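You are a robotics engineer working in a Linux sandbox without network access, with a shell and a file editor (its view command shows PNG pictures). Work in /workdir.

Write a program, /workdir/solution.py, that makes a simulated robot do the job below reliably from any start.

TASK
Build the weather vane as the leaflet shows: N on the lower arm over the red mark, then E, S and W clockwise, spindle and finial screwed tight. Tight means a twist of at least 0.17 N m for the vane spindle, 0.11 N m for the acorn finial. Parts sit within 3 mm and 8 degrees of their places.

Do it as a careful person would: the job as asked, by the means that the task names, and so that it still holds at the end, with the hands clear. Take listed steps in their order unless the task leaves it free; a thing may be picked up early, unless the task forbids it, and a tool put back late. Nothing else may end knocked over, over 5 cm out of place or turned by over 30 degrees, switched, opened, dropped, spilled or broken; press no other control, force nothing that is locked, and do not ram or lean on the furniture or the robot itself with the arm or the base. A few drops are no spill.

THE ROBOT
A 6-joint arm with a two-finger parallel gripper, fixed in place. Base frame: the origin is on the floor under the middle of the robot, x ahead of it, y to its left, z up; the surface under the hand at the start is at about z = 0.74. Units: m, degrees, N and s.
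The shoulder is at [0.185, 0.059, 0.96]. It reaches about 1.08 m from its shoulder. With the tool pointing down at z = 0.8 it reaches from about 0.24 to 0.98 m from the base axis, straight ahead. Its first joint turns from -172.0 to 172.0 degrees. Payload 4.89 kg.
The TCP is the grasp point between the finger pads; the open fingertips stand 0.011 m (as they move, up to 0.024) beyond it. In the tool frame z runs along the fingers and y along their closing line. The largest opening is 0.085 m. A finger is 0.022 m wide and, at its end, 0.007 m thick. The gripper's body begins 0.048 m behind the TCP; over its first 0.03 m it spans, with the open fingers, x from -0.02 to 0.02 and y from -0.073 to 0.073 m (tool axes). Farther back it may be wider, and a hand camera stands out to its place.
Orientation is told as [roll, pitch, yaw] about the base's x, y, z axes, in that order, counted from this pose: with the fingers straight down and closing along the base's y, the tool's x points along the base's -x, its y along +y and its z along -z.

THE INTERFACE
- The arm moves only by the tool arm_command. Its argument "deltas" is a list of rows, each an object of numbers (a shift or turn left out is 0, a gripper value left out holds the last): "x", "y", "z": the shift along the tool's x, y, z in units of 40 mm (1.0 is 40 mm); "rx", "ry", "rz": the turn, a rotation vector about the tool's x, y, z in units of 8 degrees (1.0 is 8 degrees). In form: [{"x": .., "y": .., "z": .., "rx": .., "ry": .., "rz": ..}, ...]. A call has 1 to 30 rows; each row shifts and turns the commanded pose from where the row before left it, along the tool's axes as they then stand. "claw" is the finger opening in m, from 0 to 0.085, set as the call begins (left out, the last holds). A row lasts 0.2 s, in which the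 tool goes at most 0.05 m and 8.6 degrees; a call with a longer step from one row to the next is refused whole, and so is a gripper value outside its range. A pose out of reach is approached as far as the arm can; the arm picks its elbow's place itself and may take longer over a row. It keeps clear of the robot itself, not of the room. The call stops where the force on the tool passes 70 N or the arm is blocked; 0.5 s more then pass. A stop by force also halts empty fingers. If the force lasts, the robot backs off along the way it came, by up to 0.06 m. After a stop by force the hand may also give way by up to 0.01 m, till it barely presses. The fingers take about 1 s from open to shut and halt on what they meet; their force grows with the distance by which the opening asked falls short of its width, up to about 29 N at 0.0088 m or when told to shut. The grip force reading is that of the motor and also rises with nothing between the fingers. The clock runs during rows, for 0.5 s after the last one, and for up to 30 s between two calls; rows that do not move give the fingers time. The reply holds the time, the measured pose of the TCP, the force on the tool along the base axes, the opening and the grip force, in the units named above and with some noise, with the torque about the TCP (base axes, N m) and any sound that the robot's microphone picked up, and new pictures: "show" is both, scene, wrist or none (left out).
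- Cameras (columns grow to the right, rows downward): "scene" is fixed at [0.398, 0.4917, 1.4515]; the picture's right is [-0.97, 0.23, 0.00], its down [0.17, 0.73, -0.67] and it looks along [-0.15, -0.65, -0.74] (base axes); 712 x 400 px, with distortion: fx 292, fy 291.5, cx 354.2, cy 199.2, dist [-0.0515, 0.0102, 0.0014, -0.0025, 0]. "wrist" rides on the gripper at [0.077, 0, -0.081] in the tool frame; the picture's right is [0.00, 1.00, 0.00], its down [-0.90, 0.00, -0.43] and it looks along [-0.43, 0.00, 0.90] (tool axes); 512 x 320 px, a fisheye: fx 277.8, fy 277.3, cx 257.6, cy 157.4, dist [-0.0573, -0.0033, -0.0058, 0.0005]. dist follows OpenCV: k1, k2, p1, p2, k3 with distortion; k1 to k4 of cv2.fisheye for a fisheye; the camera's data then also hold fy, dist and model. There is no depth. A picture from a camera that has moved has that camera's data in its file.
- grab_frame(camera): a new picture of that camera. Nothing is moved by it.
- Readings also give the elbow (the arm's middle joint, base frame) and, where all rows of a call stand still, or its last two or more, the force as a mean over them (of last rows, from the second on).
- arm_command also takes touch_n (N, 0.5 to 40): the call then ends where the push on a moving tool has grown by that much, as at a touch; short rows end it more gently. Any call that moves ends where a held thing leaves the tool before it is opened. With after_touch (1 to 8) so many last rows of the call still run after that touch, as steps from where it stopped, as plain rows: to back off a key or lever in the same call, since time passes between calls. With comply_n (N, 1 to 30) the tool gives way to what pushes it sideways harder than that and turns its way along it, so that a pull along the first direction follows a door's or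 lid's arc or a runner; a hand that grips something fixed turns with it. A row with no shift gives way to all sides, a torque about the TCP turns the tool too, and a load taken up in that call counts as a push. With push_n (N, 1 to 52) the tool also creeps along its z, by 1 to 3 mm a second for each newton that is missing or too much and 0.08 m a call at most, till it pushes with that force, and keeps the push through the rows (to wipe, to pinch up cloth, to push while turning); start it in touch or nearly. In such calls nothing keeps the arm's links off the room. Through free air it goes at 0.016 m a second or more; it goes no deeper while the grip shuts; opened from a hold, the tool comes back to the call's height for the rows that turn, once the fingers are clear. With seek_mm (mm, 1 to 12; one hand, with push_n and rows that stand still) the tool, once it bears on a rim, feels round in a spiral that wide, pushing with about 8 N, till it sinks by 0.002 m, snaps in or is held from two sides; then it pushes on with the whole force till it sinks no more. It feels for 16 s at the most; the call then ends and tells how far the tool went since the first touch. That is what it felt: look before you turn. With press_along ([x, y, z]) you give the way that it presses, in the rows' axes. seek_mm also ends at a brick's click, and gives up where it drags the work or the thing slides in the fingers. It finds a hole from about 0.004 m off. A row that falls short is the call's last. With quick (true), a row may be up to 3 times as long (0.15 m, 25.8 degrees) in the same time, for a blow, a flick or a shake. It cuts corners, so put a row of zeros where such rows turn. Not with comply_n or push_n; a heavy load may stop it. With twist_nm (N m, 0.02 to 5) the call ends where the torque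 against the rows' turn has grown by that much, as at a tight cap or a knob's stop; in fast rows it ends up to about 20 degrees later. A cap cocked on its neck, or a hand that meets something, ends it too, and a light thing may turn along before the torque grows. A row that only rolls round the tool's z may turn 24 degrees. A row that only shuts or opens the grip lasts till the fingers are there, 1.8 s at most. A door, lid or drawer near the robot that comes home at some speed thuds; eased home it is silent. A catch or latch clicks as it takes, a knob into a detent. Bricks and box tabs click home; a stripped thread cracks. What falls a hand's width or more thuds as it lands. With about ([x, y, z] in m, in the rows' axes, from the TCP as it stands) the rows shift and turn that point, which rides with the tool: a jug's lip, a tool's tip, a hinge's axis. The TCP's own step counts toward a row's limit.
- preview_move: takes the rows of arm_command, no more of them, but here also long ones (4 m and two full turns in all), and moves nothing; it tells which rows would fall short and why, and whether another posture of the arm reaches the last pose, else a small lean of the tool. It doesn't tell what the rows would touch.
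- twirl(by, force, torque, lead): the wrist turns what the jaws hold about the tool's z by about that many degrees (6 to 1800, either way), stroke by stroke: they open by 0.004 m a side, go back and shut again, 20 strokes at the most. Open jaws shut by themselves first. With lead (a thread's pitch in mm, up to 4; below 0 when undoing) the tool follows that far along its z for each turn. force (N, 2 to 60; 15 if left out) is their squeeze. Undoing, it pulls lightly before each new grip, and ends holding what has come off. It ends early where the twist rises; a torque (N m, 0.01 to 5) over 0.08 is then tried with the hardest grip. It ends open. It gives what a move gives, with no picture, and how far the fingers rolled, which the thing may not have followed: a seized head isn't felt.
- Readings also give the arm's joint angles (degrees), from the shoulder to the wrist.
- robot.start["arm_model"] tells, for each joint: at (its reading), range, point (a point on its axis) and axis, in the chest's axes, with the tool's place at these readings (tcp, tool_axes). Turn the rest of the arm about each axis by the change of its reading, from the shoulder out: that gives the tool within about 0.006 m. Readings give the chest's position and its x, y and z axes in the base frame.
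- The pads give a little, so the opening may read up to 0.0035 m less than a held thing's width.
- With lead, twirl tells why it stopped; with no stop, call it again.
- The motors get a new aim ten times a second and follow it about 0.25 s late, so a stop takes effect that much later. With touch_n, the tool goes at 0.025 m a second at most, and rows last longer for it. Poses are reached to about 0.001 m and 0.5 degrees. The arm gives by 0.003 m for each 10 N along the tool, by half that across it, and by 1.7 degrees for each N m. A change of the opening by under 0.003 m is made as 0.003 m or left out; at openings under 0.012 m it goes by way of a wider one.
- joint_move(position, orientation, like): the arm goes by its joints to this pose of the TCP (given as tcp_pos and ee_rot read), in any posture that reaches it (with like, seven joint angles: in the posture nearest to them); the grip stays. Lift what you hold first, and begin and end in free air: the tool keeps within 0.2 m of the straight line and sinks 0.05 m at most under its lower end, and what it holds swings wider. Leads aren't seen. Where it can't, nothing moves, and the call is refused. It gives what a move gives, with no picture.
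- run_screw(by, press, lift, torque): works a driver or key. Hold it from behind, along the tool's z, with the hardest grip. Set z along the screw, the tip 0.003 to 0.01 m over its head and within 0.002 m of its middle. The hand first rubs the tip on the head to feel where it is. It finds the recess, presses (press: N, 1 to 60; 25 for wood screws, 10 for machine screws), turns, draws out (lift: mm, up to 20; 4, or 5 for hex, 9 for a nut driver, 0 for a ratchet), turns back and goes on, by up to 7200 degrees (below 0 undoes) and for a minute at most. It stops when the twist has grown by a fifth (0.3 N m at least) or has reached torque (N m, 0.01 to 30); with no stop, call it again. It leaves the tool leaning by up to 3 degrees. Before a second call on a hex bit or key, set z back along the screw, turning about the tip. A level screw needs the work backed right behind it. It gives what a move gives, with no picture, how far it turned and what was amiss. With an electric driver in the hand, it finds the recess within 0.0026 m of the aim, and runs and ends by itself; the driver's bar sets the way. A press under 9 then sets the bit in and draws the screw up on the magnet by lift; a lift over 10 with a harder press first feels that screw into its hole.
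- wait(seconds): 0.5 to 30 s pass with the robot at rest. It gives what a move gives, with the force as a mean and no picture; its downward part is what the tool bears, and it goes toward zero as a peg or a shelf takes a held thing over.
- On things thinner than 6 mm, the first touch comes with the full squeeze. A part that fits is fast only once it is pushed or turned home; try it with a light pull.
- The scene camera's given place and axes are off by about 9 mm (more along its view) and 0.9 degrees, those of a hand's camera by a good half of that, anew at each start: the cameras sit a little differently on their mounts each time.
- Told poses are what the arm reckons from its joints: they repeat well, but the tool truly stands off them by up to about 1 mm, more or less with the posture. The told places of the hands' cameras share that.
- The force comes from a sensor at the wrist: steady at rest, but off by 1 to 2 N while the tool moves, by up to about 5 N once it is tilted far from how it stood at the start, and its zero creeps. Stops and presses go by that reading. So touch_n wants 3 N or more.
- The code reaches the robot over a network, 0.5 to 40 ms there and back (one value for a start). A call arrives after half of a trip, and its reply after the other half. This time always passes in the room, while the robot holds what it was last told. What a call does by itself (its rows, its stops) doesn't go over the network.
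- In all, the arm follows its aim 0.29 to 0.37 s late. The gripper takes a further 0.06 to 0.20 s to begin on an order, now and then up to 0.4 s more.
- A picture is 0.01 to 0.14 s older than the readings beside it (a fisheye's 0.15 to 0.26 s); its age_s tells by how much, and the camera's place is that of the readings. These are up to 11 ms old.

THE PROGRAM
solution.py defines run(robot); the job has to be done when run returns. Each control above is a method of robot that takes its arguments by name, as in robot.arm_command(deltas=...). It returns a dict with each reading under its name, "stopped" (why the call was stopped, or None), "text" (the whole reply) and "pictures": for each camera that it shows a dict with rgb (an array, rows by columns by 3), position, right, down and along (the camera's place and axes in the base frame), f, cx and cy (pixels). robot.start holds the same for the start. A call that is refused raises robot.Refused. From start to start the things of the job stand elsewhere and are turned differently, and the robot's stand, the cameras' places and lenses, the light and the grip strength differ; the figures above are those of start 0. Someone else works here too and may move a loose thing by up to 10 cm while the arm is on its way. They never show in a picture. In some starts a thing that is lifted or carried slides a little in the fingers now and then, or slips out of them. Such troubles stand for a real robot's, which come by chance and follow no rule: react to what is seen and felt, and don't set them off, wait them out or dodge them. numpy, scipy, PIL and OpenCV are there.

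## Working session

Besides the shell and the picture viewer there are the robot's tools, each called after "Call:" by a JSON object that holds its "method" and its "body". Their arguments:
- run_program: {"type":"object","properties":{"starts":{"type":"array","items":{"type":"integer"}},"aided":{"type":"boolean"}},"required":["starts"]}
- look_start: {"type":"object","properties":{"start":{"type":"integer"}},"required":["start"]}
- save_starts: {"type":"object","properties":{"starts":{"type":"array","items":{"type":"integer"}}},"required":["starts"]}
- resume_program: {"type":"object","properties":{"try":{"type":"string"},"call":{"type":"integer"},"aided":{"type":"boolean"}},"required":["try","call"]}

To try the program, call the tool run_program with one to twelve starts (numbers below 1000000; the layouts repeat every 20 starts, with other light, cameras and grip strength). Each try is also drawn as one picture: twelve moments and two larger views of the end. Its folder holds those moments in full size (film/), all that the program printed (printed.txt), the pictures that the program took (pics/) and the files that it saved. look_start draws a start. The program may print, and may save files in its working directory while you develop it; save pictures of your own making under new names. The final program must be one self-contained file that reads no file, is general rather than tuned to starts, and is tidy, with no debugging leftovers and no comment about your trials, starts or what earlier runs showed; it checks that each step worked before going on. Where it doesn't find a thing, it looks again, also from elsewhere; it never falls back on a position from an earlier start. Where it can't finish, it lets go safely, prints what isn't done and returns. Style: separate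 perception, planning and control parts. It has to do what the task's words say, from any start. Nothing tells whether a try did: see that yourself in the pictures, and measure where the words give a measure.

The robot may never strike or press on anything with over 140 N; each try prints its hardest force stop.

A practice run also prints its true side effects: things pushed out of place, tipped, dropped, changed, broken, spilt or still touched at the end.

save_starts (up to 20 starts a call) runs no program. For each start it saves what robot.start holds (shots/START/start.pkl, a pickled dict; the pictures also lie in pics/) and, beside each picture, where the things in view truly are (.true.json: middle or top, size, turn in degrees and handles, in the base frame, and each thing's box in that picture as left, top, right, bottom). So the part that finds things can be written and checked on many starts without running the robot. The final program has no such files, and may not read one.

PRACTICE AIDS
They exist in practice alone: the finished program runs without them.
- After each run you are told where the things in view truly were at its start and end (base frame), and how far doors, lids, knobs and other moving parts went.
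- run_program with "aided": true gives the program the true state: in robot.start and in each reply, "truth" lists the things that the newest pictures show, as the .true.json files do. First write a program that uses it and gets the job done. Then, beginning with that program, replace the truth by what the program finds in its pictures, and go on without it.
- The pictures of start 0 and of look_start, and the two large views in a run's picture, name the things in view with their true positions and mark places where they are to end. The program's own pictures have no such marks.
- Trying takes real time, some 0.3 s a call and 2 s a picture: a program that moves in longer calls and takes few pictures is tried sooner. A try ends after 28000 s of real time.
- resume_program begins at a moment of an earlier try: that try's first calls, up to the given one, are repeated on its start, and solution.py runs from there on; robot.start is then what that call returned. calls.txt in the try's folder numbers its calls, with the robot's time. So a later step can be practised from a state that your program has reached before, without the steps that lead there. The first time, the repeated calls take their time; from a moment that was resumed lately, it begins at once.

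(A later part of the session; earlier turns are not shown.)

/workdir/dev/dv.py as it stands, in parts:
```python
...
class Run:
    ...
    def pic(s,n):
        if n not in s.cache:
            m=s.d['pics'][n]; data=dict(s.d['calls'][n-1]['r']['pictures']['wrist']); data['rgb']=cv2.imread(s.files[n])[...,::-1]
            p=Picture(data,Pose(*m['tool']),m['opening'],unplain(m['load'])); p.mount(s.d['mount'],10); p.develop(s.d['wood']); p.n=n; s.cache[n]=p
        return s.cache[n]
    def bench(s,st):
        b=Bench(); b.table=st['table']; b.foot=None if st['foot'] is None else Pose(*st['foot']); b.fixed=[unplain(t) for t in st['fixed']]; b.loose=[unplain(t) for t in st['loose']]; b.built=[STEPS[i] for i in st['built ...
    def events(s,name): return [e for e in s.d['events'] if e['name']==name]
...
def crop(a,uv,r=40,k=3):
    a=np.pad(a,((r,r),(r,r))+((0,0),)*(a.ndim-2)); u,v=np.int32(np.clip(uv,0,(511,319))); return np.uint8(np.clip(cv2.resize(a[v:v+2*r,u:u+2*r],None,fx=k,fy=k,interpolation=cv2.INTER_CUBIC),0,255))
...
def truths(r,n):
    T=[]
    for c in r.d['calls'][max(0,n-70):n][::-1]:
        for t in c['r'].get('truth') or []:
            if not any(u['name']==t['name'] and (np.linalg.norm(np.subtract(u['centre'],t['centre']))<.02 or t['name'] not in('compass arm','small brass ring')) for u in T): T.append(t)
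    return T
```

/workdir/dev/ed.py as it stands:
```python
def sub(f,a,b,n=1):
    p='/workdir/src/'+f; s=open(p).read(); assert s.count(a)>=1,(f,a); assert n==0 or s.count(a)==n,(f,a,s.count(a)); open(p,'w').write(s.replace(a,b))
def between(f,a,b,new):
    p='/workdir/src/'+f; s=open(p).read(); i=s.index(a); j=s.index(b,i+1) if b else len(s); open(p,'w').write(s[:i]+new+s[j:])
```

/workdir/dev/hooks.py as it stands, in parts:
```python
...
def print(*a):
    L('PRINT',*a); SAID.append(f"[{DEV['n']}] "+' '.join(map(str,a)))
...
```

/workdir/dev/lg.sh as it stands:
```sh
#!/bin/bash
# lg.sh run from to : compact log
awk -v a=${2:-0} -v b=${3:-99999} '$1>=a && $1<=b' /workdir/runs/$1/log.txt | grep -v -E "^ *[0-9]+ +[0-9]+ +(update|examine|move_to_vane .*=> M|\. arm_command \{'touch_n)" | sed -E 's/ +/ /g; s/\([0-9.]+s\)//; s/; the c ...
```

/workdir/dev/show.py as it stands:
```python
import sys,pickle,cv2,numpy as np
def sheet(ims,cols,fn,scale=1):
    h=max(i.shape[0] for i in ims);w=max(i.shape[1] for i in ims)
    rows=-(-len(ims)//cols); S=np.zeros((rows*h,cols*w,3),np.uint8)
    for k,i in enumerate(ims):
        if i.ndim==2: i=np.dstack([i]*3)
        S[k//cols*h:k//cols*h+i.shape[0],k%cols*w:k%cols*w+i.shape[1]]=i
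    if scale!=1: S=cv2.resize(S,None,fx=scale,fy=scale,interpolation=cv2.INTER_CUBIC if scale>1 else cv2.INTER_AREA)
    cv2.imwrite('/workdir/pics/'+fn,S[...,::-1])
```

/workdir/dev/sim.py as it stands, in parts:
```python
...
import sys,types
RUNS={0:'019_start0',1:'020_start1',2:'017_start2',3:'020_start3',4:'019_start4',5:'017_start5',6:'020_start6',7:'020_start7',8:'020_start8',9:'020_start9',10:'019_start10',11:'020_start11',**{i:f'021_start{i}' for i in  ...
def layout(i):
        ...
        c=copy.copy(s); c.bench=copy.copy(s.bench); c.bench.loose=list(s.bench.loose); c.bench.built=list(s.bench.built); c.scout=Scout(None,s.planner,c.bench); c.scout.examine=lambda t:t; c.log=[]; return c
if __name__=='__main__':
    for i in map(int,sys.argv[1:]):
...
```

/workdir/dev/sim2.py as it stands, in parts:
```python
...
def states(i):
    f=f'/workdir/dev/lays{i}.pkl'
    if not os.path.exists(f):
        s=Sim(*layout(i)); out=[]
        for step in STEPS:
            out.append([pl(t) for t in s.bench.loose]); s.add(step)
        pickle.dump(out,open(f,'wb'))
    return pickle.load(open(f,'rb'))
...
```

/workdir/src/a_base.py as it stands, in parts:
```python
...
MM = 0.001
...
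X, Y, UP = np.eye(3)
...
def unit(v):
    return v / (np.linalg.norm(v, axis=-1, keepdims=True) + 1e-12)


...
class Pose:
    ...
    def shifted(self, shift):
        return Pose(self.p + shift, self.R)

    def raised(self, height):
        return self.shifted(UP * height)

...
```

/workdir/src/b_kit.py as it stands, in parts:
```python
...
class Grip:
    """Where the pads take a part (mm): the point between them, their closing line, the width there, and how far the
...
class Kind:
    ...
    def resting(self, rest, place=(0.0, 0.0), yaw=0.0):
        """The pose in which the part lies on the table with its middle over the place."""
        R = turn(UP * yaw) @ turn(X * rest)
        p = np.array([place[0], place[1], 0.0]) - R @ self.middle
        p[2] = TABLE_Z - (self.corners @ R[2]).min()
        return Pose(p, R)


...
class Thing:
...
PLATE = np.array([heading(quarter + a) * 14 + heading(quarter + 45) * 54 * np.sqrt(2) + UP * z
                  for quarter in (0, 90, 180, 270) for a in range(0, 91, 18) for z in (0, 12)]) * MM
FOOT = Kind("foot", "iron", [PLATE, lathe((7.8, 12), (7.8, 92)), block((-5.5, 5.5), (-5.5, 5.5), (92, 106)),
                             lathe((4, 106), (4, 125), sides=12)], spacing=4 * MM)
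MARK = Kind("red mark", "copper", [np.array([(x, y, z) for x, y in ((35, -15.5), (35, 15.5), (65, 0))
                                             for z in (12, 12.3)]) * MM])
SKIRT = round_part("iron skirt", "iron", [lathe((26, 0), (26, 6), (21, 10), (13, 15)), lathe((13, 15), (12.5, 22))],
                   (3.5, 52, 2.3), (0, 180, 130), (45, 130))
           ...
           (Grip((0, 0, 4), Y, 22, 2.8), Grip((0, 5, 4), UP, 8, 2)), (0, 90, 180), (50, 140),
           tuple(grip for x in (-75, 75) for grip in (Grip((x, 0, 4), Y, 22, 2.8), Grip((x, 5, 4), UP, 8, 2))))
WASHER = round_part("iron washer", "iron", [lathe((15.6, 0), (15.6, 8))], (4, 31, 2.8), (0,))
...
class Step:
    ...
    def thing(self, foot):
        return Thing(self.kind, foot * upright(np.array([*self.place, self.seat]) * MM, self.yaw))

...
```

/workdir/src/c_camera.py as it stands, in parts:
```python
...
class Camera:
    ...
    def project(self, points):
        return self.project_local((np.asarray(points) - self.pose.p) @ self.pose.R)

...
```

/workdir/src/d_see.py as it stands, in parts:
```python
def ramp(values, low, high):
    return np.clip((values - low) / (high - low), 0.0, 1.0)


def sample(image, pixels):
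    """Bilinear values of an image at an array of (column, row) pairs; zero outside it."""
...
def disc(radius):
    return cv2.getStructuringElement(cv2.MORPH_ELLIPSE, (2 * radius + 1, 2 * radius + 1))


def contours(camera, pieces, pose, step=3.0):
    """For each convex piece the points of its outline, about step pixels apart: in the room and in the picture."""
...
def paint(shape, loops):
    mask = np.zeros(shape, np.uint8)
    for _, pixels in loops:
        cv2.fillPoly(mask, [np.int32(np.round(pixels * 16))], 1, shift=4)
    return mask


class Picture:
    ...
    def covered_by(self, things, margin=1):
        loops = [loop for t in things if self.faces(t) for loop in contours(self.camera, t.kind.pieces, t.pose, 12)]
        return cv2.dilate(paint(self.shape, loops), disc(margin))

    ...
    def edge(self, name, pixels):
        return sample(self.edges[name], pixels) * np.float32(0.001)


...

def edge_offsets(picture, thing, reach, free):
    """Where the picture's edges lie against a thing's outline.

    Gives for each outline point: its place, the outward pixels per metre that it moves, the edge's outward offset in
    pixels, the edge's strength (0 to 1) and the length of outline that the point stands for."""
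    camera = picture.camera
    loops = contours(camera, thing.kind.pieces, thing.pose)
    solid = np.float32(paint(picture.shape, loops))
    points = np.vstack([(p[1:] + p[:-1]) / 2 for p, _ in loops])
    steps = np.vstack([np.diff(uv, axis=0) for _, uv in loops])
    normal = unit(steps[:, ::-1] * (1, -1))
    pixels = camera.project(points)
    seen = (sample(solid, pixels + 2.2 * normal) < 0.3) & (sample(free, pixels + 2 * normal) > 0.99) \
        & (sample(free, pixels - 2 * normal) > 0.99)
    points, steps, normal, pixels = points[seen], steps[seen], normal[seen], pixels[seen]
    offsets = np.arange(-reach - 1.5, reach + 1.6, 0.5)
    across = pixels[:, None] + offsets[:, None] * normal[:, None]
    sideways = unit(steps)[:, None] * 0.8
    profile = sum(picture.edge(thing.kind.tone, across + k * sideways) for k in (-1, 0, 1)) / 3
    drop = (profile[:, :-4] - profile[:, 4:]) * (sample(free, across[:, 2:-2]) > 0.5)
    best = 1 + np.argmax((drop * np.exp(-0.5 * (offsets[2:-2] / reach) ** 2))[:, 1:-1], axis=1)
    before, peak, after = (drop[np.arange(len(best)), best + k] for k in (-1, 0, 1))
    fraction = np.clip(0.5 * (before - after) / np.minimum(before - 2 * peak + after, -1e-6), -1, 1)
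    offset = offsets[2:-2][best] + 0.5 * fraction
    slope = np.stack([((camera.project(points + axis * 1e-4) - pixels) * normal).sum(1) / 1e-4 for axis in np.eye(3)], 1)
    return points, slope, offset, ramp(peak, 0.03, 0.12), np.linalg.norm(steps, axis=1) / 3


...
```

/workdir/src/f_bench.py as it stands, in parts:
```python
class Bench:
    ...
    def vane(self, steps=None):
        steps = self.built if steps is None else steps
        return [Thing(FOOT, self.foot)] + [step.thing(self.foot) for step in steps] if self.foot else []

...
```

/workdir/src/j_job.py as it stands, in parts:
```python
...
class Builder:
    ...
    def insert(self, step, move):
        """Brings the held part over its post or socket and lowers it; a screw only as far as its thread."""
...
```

```bash
cd /workdir/dev; export OMP_NUM_THREADS=1; cat > /tmp/e8.py <<'E'
import sys; sys.path.insert(0,'/workdir/dev')
from ed import *
sub('b_kit.py','''           tuple(grip for x in (-75, 75) for grip in (Grip((x, 0, 4), Y, 22, 2.8), Grip((x, 5, 4), UP, 8, 2))))''',
'''           tuple(grip for end in (-1, 1) for grip in (Grip((75 * end, 0, 4), Y, 22, 2.8), Grip((75 * end, 5, 4), UP, 8, 2),
                                                      Grip((105 * end, 0, 19.5), X, 22, 1.5))))''')
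E
python /tmp/e8.py; python sim2.py move 1229,1336,2214; ./lg.sh 019_start4 70 200 170 | head -50
```

```text
move 1229 L6 k4 compass arm 0 [-309, 255, 11] r0.97 FAIL the compass arm cannot be reached 2s
move 1336 L6 k4 compass arm 0 [-370, 229, 11] r0.98 FAIL the compass arm cannot be reached 2s
move 2214 L6 k4 compass arm 0 [-383, 189, 11] r0.95 DRAG40 arm0>0t10 3s
 70 248 track_foot [pic40 pic42 pic44 pic46 pic48 pic50 pic52 pic54 pic56 pic58 pic60 pic62 pic64 pic66 pic68 pic70] => True [foot@[453, -381, 62]y143l0<err[0.7, -0.6, -1
 70 248 found letter rack@[577, -84, 12]y45l0
 70 248 found cradle@[758, -253, 6]y51l0
 70 248 found peg block@[896, -416, 16]y145l0
 70 248 found compass arm@[765, -65, 10]y51l0<err[1.3, -0.9, -0.0] y-129 l0>
 70 248 found compass arm@[868, -214, 16]y159l6<err[0.7, -0.5, -1.1] y-21 l9>
 70 248 found iron skirt@[416, -230, 11]y-0l0<err[0.6, -0.4, 0.0] y-148 l0>
 70 248 found large copper ball@[310, -435, 21]y0l0<err[-0.0, -0.6, -0.0] y-63 l0>
 70 248 found vane arrow@[499, -542, 28]y40l0<err[0.3, -1.0, -1.0] y40 l1>
 70 248 found iron washer@[622, -360, 4]y1l0<err[0.6, -0.2, -0.0] y-65 l0>
 70 248 found small copper ball@[279, -329, 14]y-3l0<err[0.4, -0.4, -0.0] y133 l0>
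 70 248 found acorn finial@[228, -535, 12]y-172l83
 70 248 found wide brass collar@[220, -440, 8]y5l0<err[-0.3, -0.7, -0.5] y-163 l0>
 70 248 found spindle@[217, -614, 53]y-1l0<err[0.1, -0.4, -0.5] y-155 l0>
 70 248 found small brass ring@[382, -288, 4]y0l0<err[0.3, -0.4, 0.0] y-60 l0>
 70 248 found small brass ring@[147, -654, 4]y0l0<err[0.3, 0.1, -0.0] y139 l0>
 70 248 found letter S@[503, -158, 40]y-135l0<err[-0.2, -0.3, -0.5] y-135 l0>
 70 248 found letter N@[602, -59, 40]y-134l0<err[0.2, -0.2, -0.3] y-135 l0>
 70 248 found letter E@[652, -10, 40]y47l0<err[1.1, -0.1, -0.1] y-135 l0>
 70 248 found letter W@[553, -109, 40]y45l0<err[0.5, -0.7, 0.1] y-135 l0>
 70 248 read_letters
 76 289 found letter W@[552, -108, 40]y45l0<err[0.1, -0.5, -0.0] y-135 l0>
 76 289 found letter N@[602, -59, 40]y-135l0<err[-0.4, -0.1, 0.2] y-135 l0>
 76 289 found letter E@[651, -10, 41]y-136l0<err[-0.3, 0.4, 0.9] y-135 l0>
 76 289 found letter S@[503, -158, 39]y-133l0<err[-0.0, -0.3, -0.7] y-135 l0>
 76 289 complete iron skirt
 80 302 found iron skirt@[416, -231, 11]y0l0<err[0.6, -0.6, 0.0] y-148 l0>
 80 302 pick iron skirt@[416, -231, 11]y0l0<err[0.6, -0.6, 0.0] y-148 l0> G(P[415.6, -230.6, 761.4]y135.4l180 w52/70 c0.0)
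 82 308 last_look iron skirt@[416, -231, 11]y0l0<err[0.6, -0.6, 0.0] y-148 l0> pic82 => P[0.2, -0.1, 0.0]y0.0l0 
 84 312 feel P[415.8, -230.7, 761.4]y135.4l180 5 => True P[415.7, -230.5, 760.9]y135.2l180[0.4, -0.4, 0.9] 
 85 314 . {'claw': 0.0} [0.4157, -0.2304, 0.7611] w 0.0511 F [0.5, -0.5, 1.5] 
 86 316 insert iron skirt M(G(P[415.6, -230.6, 761.4]y135.4l180 w52/70 c0.0) -> P[452.7, -380.6, 751.1]y-6.9l0 s48)
 87 320 . {} [0.4529, -0.3777, 0.9102] w 0.0235 F [1.0, 0.6, 0.8] heard: thud | the held thing left the tool
 87 320 PRINT The iron skirt: the iron skirt left the fingers.
 87 320 recover iron skirt
 89 324 look_around [0.453, -0.378, 0.91]
 99 349 track_foot [pic97 pic99] => True [foot@[453, -380, 62]y143l0<err[0.8, -0.1, -1.4] y143 l0>] 
 99 349 seen_on_vane iron skirt [pic97 pic99] => None V(v1.00 c0.10 s0.08) 
 99 349 complete iron skirt
 99 349 look_around [0.453, -0.38, 0.739]
 105 364 survey
 149 444 track_foot [pic119 pic121 pic123 pic125 pic127 pic129 pic131 pic133 pic135 pic137 pic139 pic141 pic143 pic145 pic147 pic149] => True [foot@[453, -381, 62]y143l0<
 149 444 found letter rack@[578, -84, 12]y45l0
 149 444 found cradle@[758, -253, 6]y51l0
 149 444 found peg block@[400, -614, 16]y-130l0
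 149 444 found compass arm@[867, -215, 16]y159l6<err[0.5, -0.5, -1.0] y-21 l9>
 149 444 found compass arm@[765, -65, 10]y51l0<err[1.2, -0.9, 0.0] y-129 l0>
 149 444 found vane arrow@[500, -542, 28]y40l0<err[0.7, -0.9, -1.0] y40 l1>
 149 444 found large copper ball@[310, -434, 21]y-3l0<err[0.2, -0.5, -0.0] y-63 l0>
 149 444 found iron washer@[622, -360, 4]y-1l0<err[0.7, -0.1, -0.0] y-65 l0>
```

```bash
cd /workdir/dev; export OMP_NUM_THREADS=1; cat > x12.py <<'E'
from dv import *
r=Run('019_start4'); T=[t for t in truths(r,150) if 'skirt' in t['name']]; print(T)
b=r.bench(r.events('update')[-1]['state']); ims=[]
for n in (91,93,95,97,99,101,103,105):
    p=r.pic(n); uv=p.camera.project(b.foot.p)
    g=np.float32(p.rgb).mean(2)
    ims.append(crop(255*(p.rgb/255)**.5,uv,80,3))
sheet(ims,4,'a.png')
E
python x12.py
```

```text
[{'name': 'iron skirt', 'centre': [0.448, -0.346, 0.764], 'size': [0.052, 0.052, 0.022], 'yaw': -150.0, 'tilt': 2, 'foot_top_z': [0.752, 0.776]}]
```

View /workdir/pics/a.png

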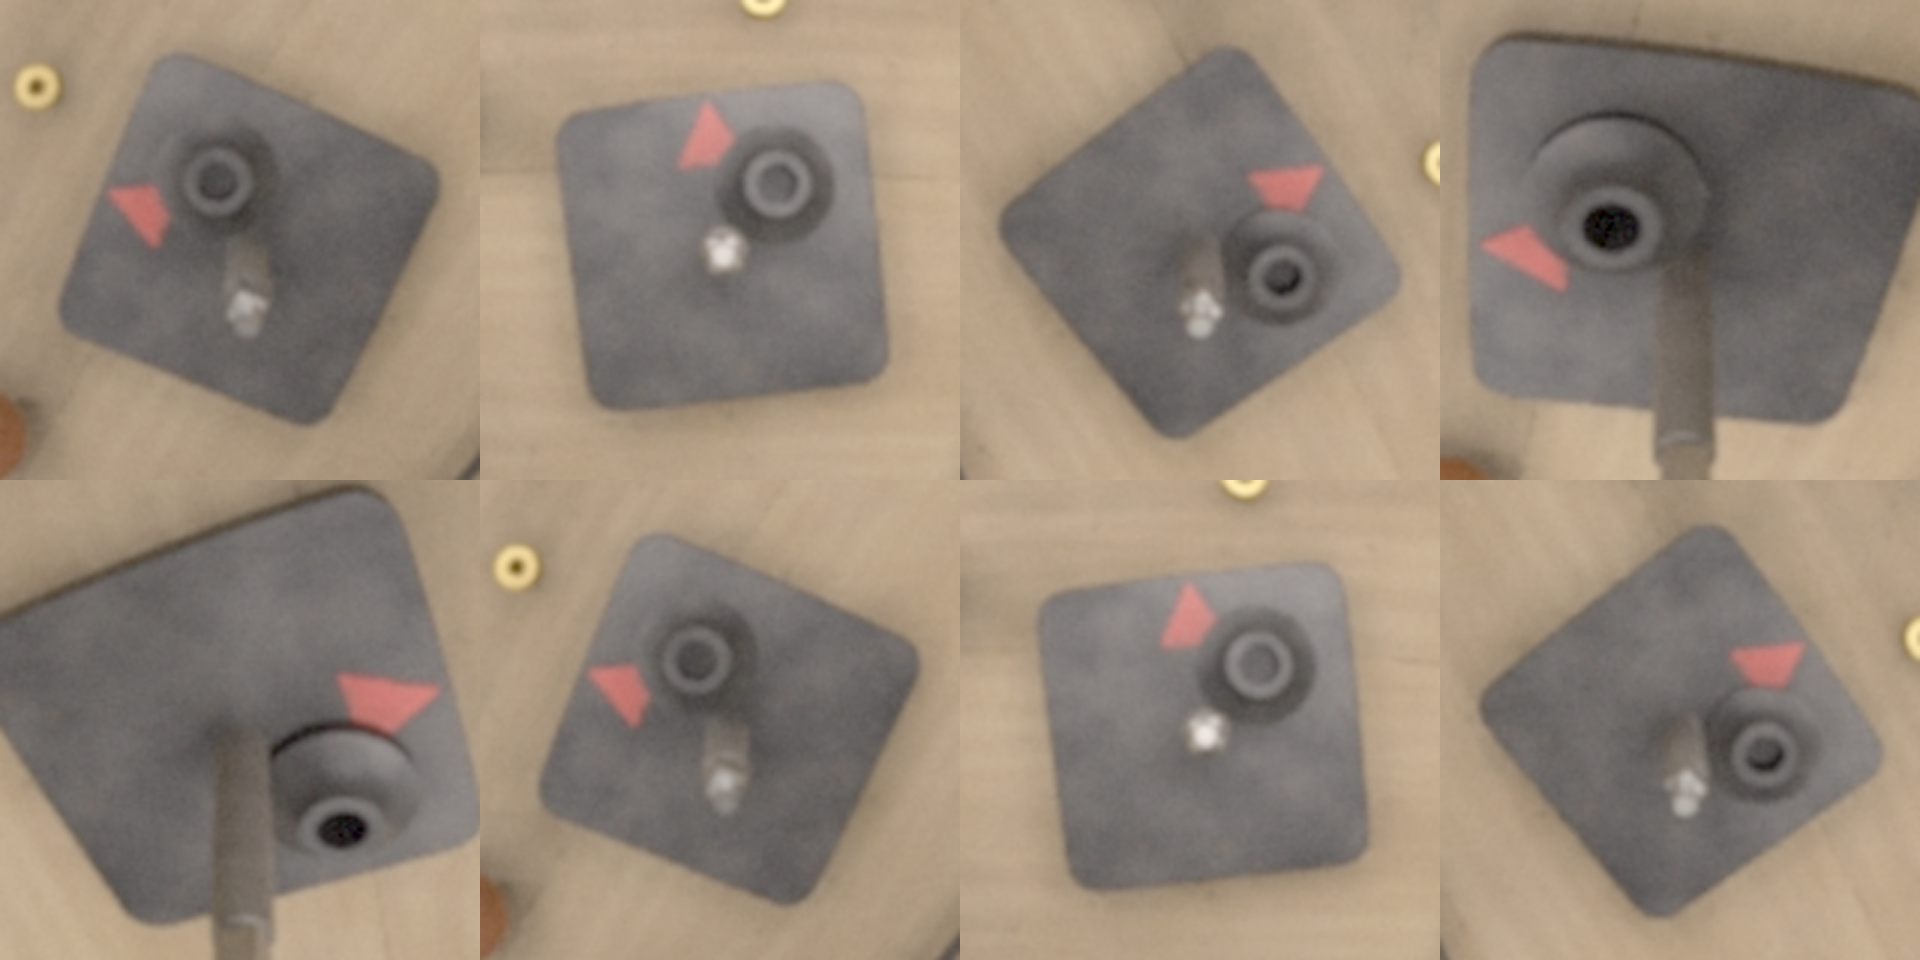

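```bash
cd /workdir/dev; export OMP_NUM_THREADS=1; grep -n '"dark"' ../src/*; cat > /tmp/e9.py <<'E'
import sys; sys.path.insert(0,'/workdir/dev')
from ed import *
between('d_see.py','def edge_offsets','    offsets = np.arange','''def outline(picture, thing):
    """Points along a thing's outline: in the room, in the picture, the outward normals there, and their spacing."""
    loops = contours(picture.camera, thing.kind.pieces, thing.pose)
    points = np.vstack([(p[1:] + p[:-1]) / 2 for p, _ in loops])
    steps = np.vstack([np.diff(uv, axis=0) for _, uv in loops])
    pixels, normal = picture.camera.project(points), unit(steps[:, ::-1] * (1, -1))
    outer = sample(np.float32(paint(picture.shape, loops)), pixels + 2.2 * normal) < 0.3
    return points[outer], pixels[outer], normal[outer], steps[outer]


def darker_within(thing, shifts, pictures, masks):
    """For each shift of a thing, the share of its outline where the pictures are darker within than without."""
    total, length = np.zeros(len(shifts)), 1e-6
    for picture, mask in zip(pictures, masks):
        points, _, normal, steps = outline(picture, thing)
        pixels, weight = picture.camera.project(points + shifts[:, None]), np.linalg.norm(steps, axis=1)
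        within, without = pixels - 1.3 * normal, pixels + 1.3 * normal
        drop = picture.edge("dark", within) - picture.edge("dark", without)
        total += (ramp(drop, 0.015, 0.06) * sample(mask, within) * sample(mask, without)) @ weight
        length += weight.sum()
    return total / length


def edge_offsets(picture, thing, reach, free):
    """Where the picture's edges lie against a thing's outline.

    Gives for each outline point: its place, the outward pixels per metre that it moves, the edge's outward offset in
    pixels, the edge's strength (0 to 1) and the length of outline that the point stands for."""
    camera = picture.camera
    points, pixels, normal, steps = outline(picture, thing)
    seen = (sample(free, pixels + 2 * normal) > 0.99) & (sample(free, pixels - 2 * normal) > 0.99)
    points, steps, normal, pixels = points[seen], steps[seen], normal[seen], pixels[seen]
''')
E
python /tmp/e9.py; cat > x13.py <<'E'
from dv import *
def plate_search(b,kind,pictures):
    foot=Thing(FOOT,b.foot); top=PLATE[PLATE[:,2]>0]
    others=[Thing(replace(FOOT,pieces=FOOT.pieces[1:]),b.foot),Thing(MARK,b.foot)]+b.vane()[1:]+b.loose
    masks=[p.free*(1-p.covered_by(others,2))*cv2.erode(paint(p.shape,contours(p.camera,[top],b.foot)),disc(2)) for p in pictures]
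    grid=np.array(list(product(np.arange(-66,67,2),np.arange(-66,67,2),[0])))*MM@b.foot.R.T
    out=[]
    for rest in kind.rests:
        for yaw in (range(0,360,12) if rest%180 else (0,)):
            t=Thing(kind,kind.resting(rest,b.foot.p,yaw).raised(.012))
            s=darker_within(t,grid,pictures,masks); i=np.argmax(s); out.append((s[i],rest,yaw,Thing(kind,t.pose.shifted(grid[i]))))
    return sorted(out,key=lambda o:-o[0])
if __name__=='__main__':
    r=Run('019_start4'); b=r.bench(r.events('update')[-1]['state'])
    for ns in ((91,93,95),(97,99),(91,93,95,97,99)):
        t=time.time(); o=plate_search(b,SKIRT,[r.pic(n) for n in ns]); print(ns,[(round(s,2),re,y,(t.middle*1000).round()) for s,re,y,t in o[:3]],time.time()-t)
    for name in ('021_start12','021_start14','020_start7','021_start18','020_start1'):
        r=Run(name); E=r.events('seen_on_vane')
        for e in (E[0],E[4],E[5]):
            b=r.bench(e['state']); P=[r.pic(n) for n in e['args'][1]]
            print(name,e['args'][0],[(k.name[-5:],[(round(float(s),2),re) for s,re,y,t in plate_search(b,k,P)[:1]]) for k in (WASHER,SKIRT)])
E
python x13.py
```

```text
../src/d_see.py:100:                 "dark": -0.3 * np.log((r + g + b) / 3 + 0.06)}
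(91, 93, 95) [(np.float64(0.52), 130, 96, array([ 455., -350.,  769.])), (np.float64(0.52), 130, 264, array([ 446., -348.,  769.])), (np.float64(0.51), 130, 252, array([ 446., -348.,  769.]))] 2.374666690826416
(97, 99) [(np.float64(0.37), 0, 0, array([ 449., -345.,  763.])), (np.float64(0.32), 130, 312, array([ 450., -344.,  769.])), (np.float64(0.32), 130, 72, array([ 463., -339.,  769.]))] 1.978731632232666
(91, 93, 95, 97, 99) [(np.float64(0.43), 0, 0, array([ 449., -345.,  763.])), (np.float64(0.36), 130, 228, array([ 447., -347.,  769.])), (np.float64(0.36), 130, 324, array([ 451., -352.,  769.]))] 4.2914557456970215
021_start12 0 [('asher', [(0.06, 0)]), ('skirt', [(0.07, 130)])]
021_start12 4 [('asher', [(0.2, 0)]), ('skirt', [(0.17, 0)])]
021_start12 5 [('asher', [(0.06, 0)]), ('skirt', [(0.05, 130)])]Traceback (most recent call last):
  File "/workdir/dev/x13.py", line 19, in <module>
    for e in (E[0],E[4],E[5]):
                   ~^^^
IndexError: list index out of range
```

```bash
cd /workdir && wc -l src/* && cat build.sh && cat src/a_base.py src/b_kit.py
```

```text
   111 src/a_base.py
   252 src/b_kit.py
    29 src/c_camera.py
   227 src/d_see.py
   245 src/e_find.py
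   108 src/f_bench.py
   410 src/g_plan.py
   143 src/h_hand.py
   164 src/i_scout.py
   390 src/j_job.py
  2079 total
#!/bin/bash
cd /workdir; cat src/[a-z]_*.py > solution.py; for f in "$@"; do cat dev/$f.py >> solution.py; done; python -c "import ast;ast.parse(open('solution.py').read())"; wc -l solution.py
"""Builds the weather vane of the leaflet with a six-joint arm and its hand camera.

The file has five parts: geometry and the kit's shapes, perception, planning, control, and the job itself.
Lengths are in metres and angles in degrees; the kit's drawings are written in millimetres.
"""
from collections import Counter
from contextlib import suppress
from dataclasses import dataclass, replace
from functools import cached_property, lru_cache
from itertools import product

import cv2
import numpy as np
from scipy.spatial import ConvexHull, cKDTree
from scipy.spatial.transform import Rotation

# ======================================================================================================================
# Geometry
# ======================================================================================================================

MM = 0.001
TABLE_Z = 0.74
X, Y, UP = np.eye(3)
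FINGERS_DOWN = np.diag([-1.0, 1.0, -1.0])


def unit(v):
    return v / (np.linalg.norm(v, axis=-1, keepdims=True) + 1e-12)


def wrap(angle):
    return (angle + 180.0) % 360.0 - 180.0


def heading(angle):
    return np.array([np.cos(np.radians(angle)), np.sin(np.radians(angle)), 0.0])


def bearing(v):
    return float(np.degrees(np.arctan2(v[1], v[0])))


def angle_between(a, b):
    return float(np.degrees(np.arccos(np.clip(unit(a) @ unit(b), -1.0, 1.0))))


def turn(rotvec):
    """Rotation matrix of a rotation vector in degrees."""
    return cv2.Rodrigues(np.radians(np.asarray(rotvec, float)))[0]


def rotvec_of(rotation):
    return Rotation.from_matrix(rotation).as_rotvec(degrees=True)


def swing(a, b):
    """Rotation vector of the shortest turn from direction a to direction b."""
    return unit(np.cross(a, b)) * angle_between(a, b)


class Pose:
    """A rigid placement: position p and rotation matrix R."""

    def __init__(self, p=(0.0, 0.0, 0.0), R=None):
        self.p = np.array(p, float)
        self.R = np.eye(3) if R is None else R

    def __mul__(self, other):
        return Pose(self.p + self.R @ other.p, self.R @ other.R)

    def __call__(self, points):
        return np.asarray(points) @ self.R.T + self.p

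    def inverse(self):
        return Pose(-self.R.T @ self.p, self.R.T)

    def shifted(self, shift):
        return Pose(self.p + shift, self.R)

    def raised(self, height):
        return self.shifted(UP * height)

    def turned(self, rotvec, about=None):
        about = self.p if about is None else about
        R = turn(rotvec)
        return Pose(about + R @ (self.p - about), R @ self.R)

    def gap(self, other):
        """Distance and angle to another pose."""
        return float(np.linalg.norm(self.p - other.p)), float(np.linalg.norm(rotvec_of(self.R.T @ other.R)))

    @property
    def yaw(self):
        return bearing(self.R[:, 0])

    @property
    def lean(self):
        return angle_between(self.R[:, 2], UP)


def upright(p, yaw=0.0):
    return Pose(p, turn(UP * yaw))


def quarters(pose):
    return [pose.turned(UP * angle) for angle in (0, 90, 180, 270)]


def hand_rotation(yaw, tilt=0.0):
    """Fingers down, the camera behind them as seen along yaw; a positive tilt swings the fingers away from it."""
    return turn(UP * yaw) @ turn(Y * -tilt) @ FINGERS_DOWN


# ======================================================================================================================
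# The kit: every part is a set of convex pieces, with its origin at the bottom of its hole or tenon and z up as built
# ======================================================================================================================

def lathe(*profile, sides=24):
    """Solid of revolution through (radius, height) pairs."""
    return np.vstack([[heading(a) * r + UP * z for a in np.arange(sides) * 360 / sides] for r, z in profile]) * MM


def block(xs, ys, zs):
    return np.array(list(product(xs, ys, zs)), float) * MM


def plate(outline, thickness):
    """Upright plate with an outline in x and z."""
    return np.array([(x, y, z) for x, z in outline for y in (-thickness / 2, thickness / 2)], float) * MM


def ball(radius, height):
    heights = radius * np.sin(np.linspace(-1, 1, 11) * np.arcsin(height / 2 / radius))
    return lathe(*[(np.sqrt(radius ** 2 - z ** 2), z + height / 2) for z in heights])


def letter(*strokes):
    """A letter on its bar and tenon; each stroke is a convex outline in x and z."""
    return [block((-6, 6), (-3, 3), (0, 16)), block((-17, 17), (-3, 3), (16, 20))] + [plate(s, 6) for s in strokes]


def bar(x0, x1, z0, z1):
    return list(product((x0, x1), (z0, z1)))


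def slant(x0, z0, x1, z1, half):
    return [(x0 - half, z0), (x0 + half, z0), (x1 - half, z1), (x1 + half, z1)]


def bent(*spine):
    """Strokes, 6 mm wide, along a curved line."""
    spine = np.array(spine, float)
    side = unit(np.gradient(spine, axis=0))[:, ::-1] * (3, -3)
    return [np.vstack([spine[i:i + 2] + side[i:i + 2], spine[i:i + 2] - side[i:i + 2]]) for i in range(len(spine) - 1)]


def skin(piece, spacing):
    """Points that cover the surface of a convex piece about evenly."""
    points = []
    for a, b, c in piece[ConvexHull(piece).simplices]:
        n = int(max(np.linalg.norm(b - a), np.linalg.norm(c - a), np.linalg.norm(c - b)) / spacing * 2) + 1
        u, v = np.triu_indices(n + 1)
        points.append(a + np.outer(u, b - a) / n + np.outer(n - v, c - a) / n)
    points = np.vstack([piece] + points)
    return points[np.unique(np.round(points / spacing), axis=0, return_index=True)[1]]


@dataclass(frozen=True)
class Grip:
    """Where the pads take a part (mm): the point between them, their closing line, the width there, and how far the
    fingertips should reach past that point. In a loose grip the part may turn to a smaller width."""
    point: tuple
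    axis: tuple
    width: float
    depth: float
    loose: bool = False


@dataclass(eq=False)
class Kind:
    """A sort of part. Its rests are the turns about its x axis in which it can lie on the table, its tips those from
    which it falls to a more upright rest. Its handles are grips that only serve to drag it. Its last pieces may be
    polished, and then mirror what is around them."""
    name: str
    tone: str
    pieces: list
    grips: tuple = ()
    rests: tuple = (0,)
    tips: tuple = ()
    handles: tuple = ()
    round: bool = False
    polished: int = 0
    spacing: float = 3 * MM

    @cached_property
    def cloud(self):
        return np.vstack([skin(piece, self.spacing) for piece in self.pieces])

    @cached_property
    def corners(self):
        return np.vstack(self.pieces)

    @cached_property
    def middle(self):
        return (self.corners.min(0) + self.corners.max(0)) / 2

    @cached_property
    def radius(self):
        return float(np.linalg.norm(self.corners - self.middle, axis=1).max())

    def resting(self, rest, place=(0.0, 0.0), yaw=0.0):
        """The pose in which the part lies on the table with its middle over the place."""
        R = turn(UP * yaw) @ turn(X * rest)
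        p = np.array([place[0], place[1], 0.0]) - R @ self.middle
        p[2] = TABLE_Z - (self.corners @ R[2]).min()
        return Pose(p, R)


@dataclass(eq=False)
class Thing:
    kind: Kind
    pose: Pose

    @property
    def middle(self):
        return self.pose(self.kind.middle)

    @property
    def cloud(self):
        return self.pose(self.kind.cloud)

    @property
    def bottom(self):
        return float(self.pose(self.kind.corners)[:, 2].min())

    @property
    def rest(self):
        """The rest of its kind that is nearest to how it lies."""
        return min(self.kind.rests, key=lambda rest: angle_between(turn(X * rest)[2], self.pose.R[2]))


def round_part(name, tone, pieces, grip, rests, tips=()):
    height, width, depth = grip
    return Kind(name, tone, pieces, (Grip((0, 0, height), Y, width, depth),), rests, tips, round=True)


def letter_part(name, pieces, aside, *edge_grips):
    """A letter is taken by its faces, off-centre if a pad could wedge between its strokes; lying flat, by its edges."""
    grips = Grip((aside, 0, 48), Y, 6, 12), Grip((0, 0, 18), X, 34, 1.8), *edge_grips
    return Kind(name, "brass", pieces, grips, (0, 90, -90))


PLATE = np.array([heading(quarter + a) * 14 + heading(quarter + 45) * 54 * np.sqrt(2) + UP * z
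                  for quarter in (0, 90, 180, 270) for a in range(0, 91, 18) for z in (0, 12)]) * MM
FOOT = Kind("foot", "iron", [PLATE, lathe((7.8, 12), (7.8, 92)), block((-5.5, 5.5), (-5.5, 5.5), (92, 106)),
                             lathe((4, 106), (4, 125), sides=12)], spacing=4 * MM)
MARK = Kind("red mark", "copper", [np.array([(x, y, z) for x, y in ((35, -15.5), (35, 15.5), (65, 0))
                                             for z in (12, 12.3)]) * MM])
SKIRT = round_part("iron skirt", "iron", [lathe((26, 0), (26, 6), (21, 10), (13, 15)), lathe((13, 15), (12.5, 22))],
                   (3.5, 52, 2.3), (0, 180, 130), (45, 130))
LARGE_BALL = round_part("large copper ball", "copper", [ball(24, 42)], (21, 48, 17), (0, 90))
COLLAR = round_part("wide brass collar", "brass", [lathe((12, 0), (14.5, 4), (14.5, 11), (12, 15))],
                    (7.5, 29, 6), (0, 90))
ARM = Kind("compass arm", "iron", [block((-94, 94), (-11, 11), (0, 8)), block((94, 116), (-8.5, 8.5), (0, 20)),
                                   block((-116, -94), (-8.5, 8.5), (0, 20))],
           (Grip((0, 0, 4), Y, 22, 2.8), Grip((0, 5, 4), UP, 8, 2)), (0, 90, 180), (50, 140),
           tuple(grip for end in (-1, 1) for grip in (Grip((75 * end, 0, 4), Y, 22, 2.8), Grip((75 * end, 5, 4), UP, 8, 2),
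                                                      Grip((105 * end, 0, 19.5), X, 22, 1.5))))
WASHER = round_part("iron washer", "iron", [lathe((15.6, 0), (15.6, 8))], (4, 31, 2.8), (0,))
SPINDLE = Kind("spindle", "iron", [lathe((12, 0), (12, 30)), lathe((4, 30), (4, 98), sides=12),
                                   lathe((3, 98), (3, 107), sides=12)],
               (Grip((0, 0, 51), Y, 8, 11), Grip((0, 0, 20), Y, 24, 7)), (0, 90), round=True, polished=2)
NORTH = letter_part("letter N", letter(bar(-17, -11, 20, 63), bar(11, 17, 20, 63), slant(13.3, 20, -13.3, 63, 3.7)),
                    4, Grip((0, 0, 40), X, 34, 1.8))
EAST = letter_part("letter E", letter(bar(-17, -11, 20, 63), bar(-11, 17, 20, 26), bar(-11, 11.5, 38.5, 44.5),
                                      bar(-11, 17, 57, 63)), 0, Grip((-2.75, 0, 41.5), X, 28.5, 1.8))
SOUTH = letter_part("letter S", letter(*bent((12, 55), (7, 59), (0, 60), (-7, 59), (-12, 55.5), (-13, 50), (-10, 45),
                                             (10, 38), (13, 33), (12, 27), (7, 23.5), (0, 23), (-7, 24), (-12, 28))),
                    0, Grip((-0.5, 0, 54.5), X, 30, 1.8))
WEST = letter_part("letter W", letter(slant(-10.5, 20, -21.3, 63, 3.2), slant(-10.5, 20, 0, 54, 3.2),
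                                      slant(10.5, 20, 0, 54, 3.2), slant(10.5, 20, 21.3, 63, 3.2)),
                   0, Grip((0, 0, 45), X, 42, 1.8))
SMALL_BALL = round_part("small copper ball", "copper", [ball(16, 28)], (14, 32, 11), (0, 90))
RING = round_part("small brass ring", "brass", [lathe((8, 0), (10, 2.5), (10, 5.5), (8, 8))], (4, 20, 2.8), (0,))
ARROW = Kind("vane arrow", "iron",
             [lathe((10, 0), (10, 26)), lathe((3, -100), (3, 108), sides=10) @ turn(Y * 90).T + UP * 13 * MM,
              plate([(107, 1.5), (107, 24.5), (150, 13)], 4),
              plate([(-90, 15), (-50, 15), (-50, 20), (-60, 27), (-80, 27), (-90, 20)], 4),
              plate(bar(-80, -60, 27, 42), 4), plate([(-84, 42), (-54, 42), (-40, 50), (-40, 56), (-107, 56)], 4)],
             (Grip((0, 0, 16), Y, 20, 10), Grip((0, 0, 23), X, 20, 3), Grip((-24, 0, 13), UP, 6, 7),
              Grip((24, 0, 13), UP, 6, 7)), (0, 90, -90),
             handles=(Grip((55, 0, 13), UP, 6, 3), Grip((90, 0, 13), UP, 6, 3), Grip((-66, 0, 33), UP, 46, 1.5)))
FINIAL = round_part("acorn finial", "brass",
                    [lathe((8, 0), (9, 1.5), (9, 4), (7, 10)),
                     lathe((7, 10), (10, 13), (11.6, 16.5), (12, 20), (11, 24), (8.5, 28.5), (5.5, 32.5)),
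                     lathe((5.5, 32.5), (0.7, 41))], (19.5, 24, 7), (0, 83))
LETTERS = (NORTH, SOUTH, EAST, WEST)
RACK = Kind("letter rack", "pale", [block((-140, 140), (-30, 30), (0, 24))], spacing=4 * MM)
RACK_SLOTS = [Pose((x * MM, 0, 9 * MM)) for x in (-105, -35, 35, 105)]
FIXTURES = (RACK,
            Kind("peg block", "pale", [block((-50, 50), (-30, 30), (0, 12)), lathe((4, 12), (4, 32), sides=8)]),
            Kind("cradle", "pale", [block((54, 66), (-50, 50), (0, 12)), block((-66, -54), (-50, 50), (0, 12)),
                                    block((-54, 54), (-12, 12), (0, 4))]))
LEAFLET = Kind("leaflet", "white", [np.array([(x, y + s * 0.47, 15 + s * 0.883) for x in (-210, 210)
                                              for y in (0, 8) for s in (0, 300)]) * MM], spacing=10 * MM)

# The gripper in the tool frame, as boxes (low corner, high corner).
EYE = Pose((0.077, 0.0, -0.081), np.array([(0, 1, 0), (-0.9026, 0, -0.4305), (-0.4305, 0, 0.9026)]).T)
MAX_OPENING = 0.085


def fingertip(opening):
    """How far the fingertips stand beyond the TCP."""
    return float(np.interp(opening / MM, (0, 12, 25, 40, 55, 70, 85), (23.8, 24.4, 24, 22.4, 19.6, 15.9, 10.5))) * MM


@lru_cache(maxsize=256)
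def finger_boxes(opening):
    inner, tip = opening / 2 / MM, fingertip(opening) / MM
    right = np.array([((-11, inner, tip - 8), (11, inner + 7.5, tip)),
                      ((-11, inner, tip - 38), (11, inner + 13, tip - 8)),
                      ((-14, inner + 2, tip - 52), (14, inner + 30, tip - 39)),
                      ((-19, inner + 8, -60), (19, inner * 0.6 + 48, tip - 50))]) * MM
    left = right * (1, -1, 1)
    return np.sort(np.vstack([right, left]), axis=1)


@lru_cache(maxsize=256)
def hand_boxes(opening):
    span, knuckles = 67 + 7 * opening / MAX_OPENING, 78 + 20 * opening / MAX_OPENING
    body = [((-20, -span, -knuckles), (20, span, -48)), ((-20, -44, -107), (20, 44, -78)),
            ((-39, -39, -160), (39, 39, -107)), ((-46, -46, -300), (46, 46, -160))]
    fittings = [((62, -17, -125), (107, 17, -79)), ((39, -8, -137), (70, 8, -108)), ((-61, -22, -129), (-32, 22, -83))]
    return np.vstack([finger_boxes(opening), np.array(body + fittings) * MM])


@dataclass(frozen=True)
class Step:
    """One part of the leaflet (mm over the table): the height of its seat, the height at which it meets its post or
    socket, where it stands and how it is turned against the red mark, and for a screw the twist that is tight."""
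    kind: Kind
    seat: float
    entry: float
    place: tuple = (0, 0)
    yaw: float = 0.0
    tight: float = 0.0

    def thing(self, foot):
        return Thing(self.kind, foot * upright(np.array([*self.place, self.seat]) * MM, self.yaw))

    def goals(self, foot):
        """All poses of the part that look the same."""
        pose = self.thing(foot).pose
        spacing = 15 if self.kind.round else 180 if self.kind is ARM else 360
        return [pose.turned(UP * spin) for spin in range(0, 360, spacing)]


STEPS = (Step(SKIRT, 12, 125), Step(LARGE_BALL, 34, 125), Step(COLLAR, 76, 125),
         Step(ARM, 92, 125), Step(ARM, 100, 125, yaw=90), Step(WASHER, 108, 125), Step(SPINDLE, 116, 125, tight=0.17),
         Step(NORTH, 97, 112, (105, 0)), Step(SOUTH, 97, 112, (-105, 0)),
         Step(EAST, 105, 120, (0, -105), 90), Step(WEST, 105, 120, (0, 105), 90),
         Step(SMALL_BALL, 146, 223), Step(RING, 174, 223), Step(ARROW, 182, 223), Step(RING, 208, 223),
         Step(FINIAL, 216, 223, tight=0.11))
```

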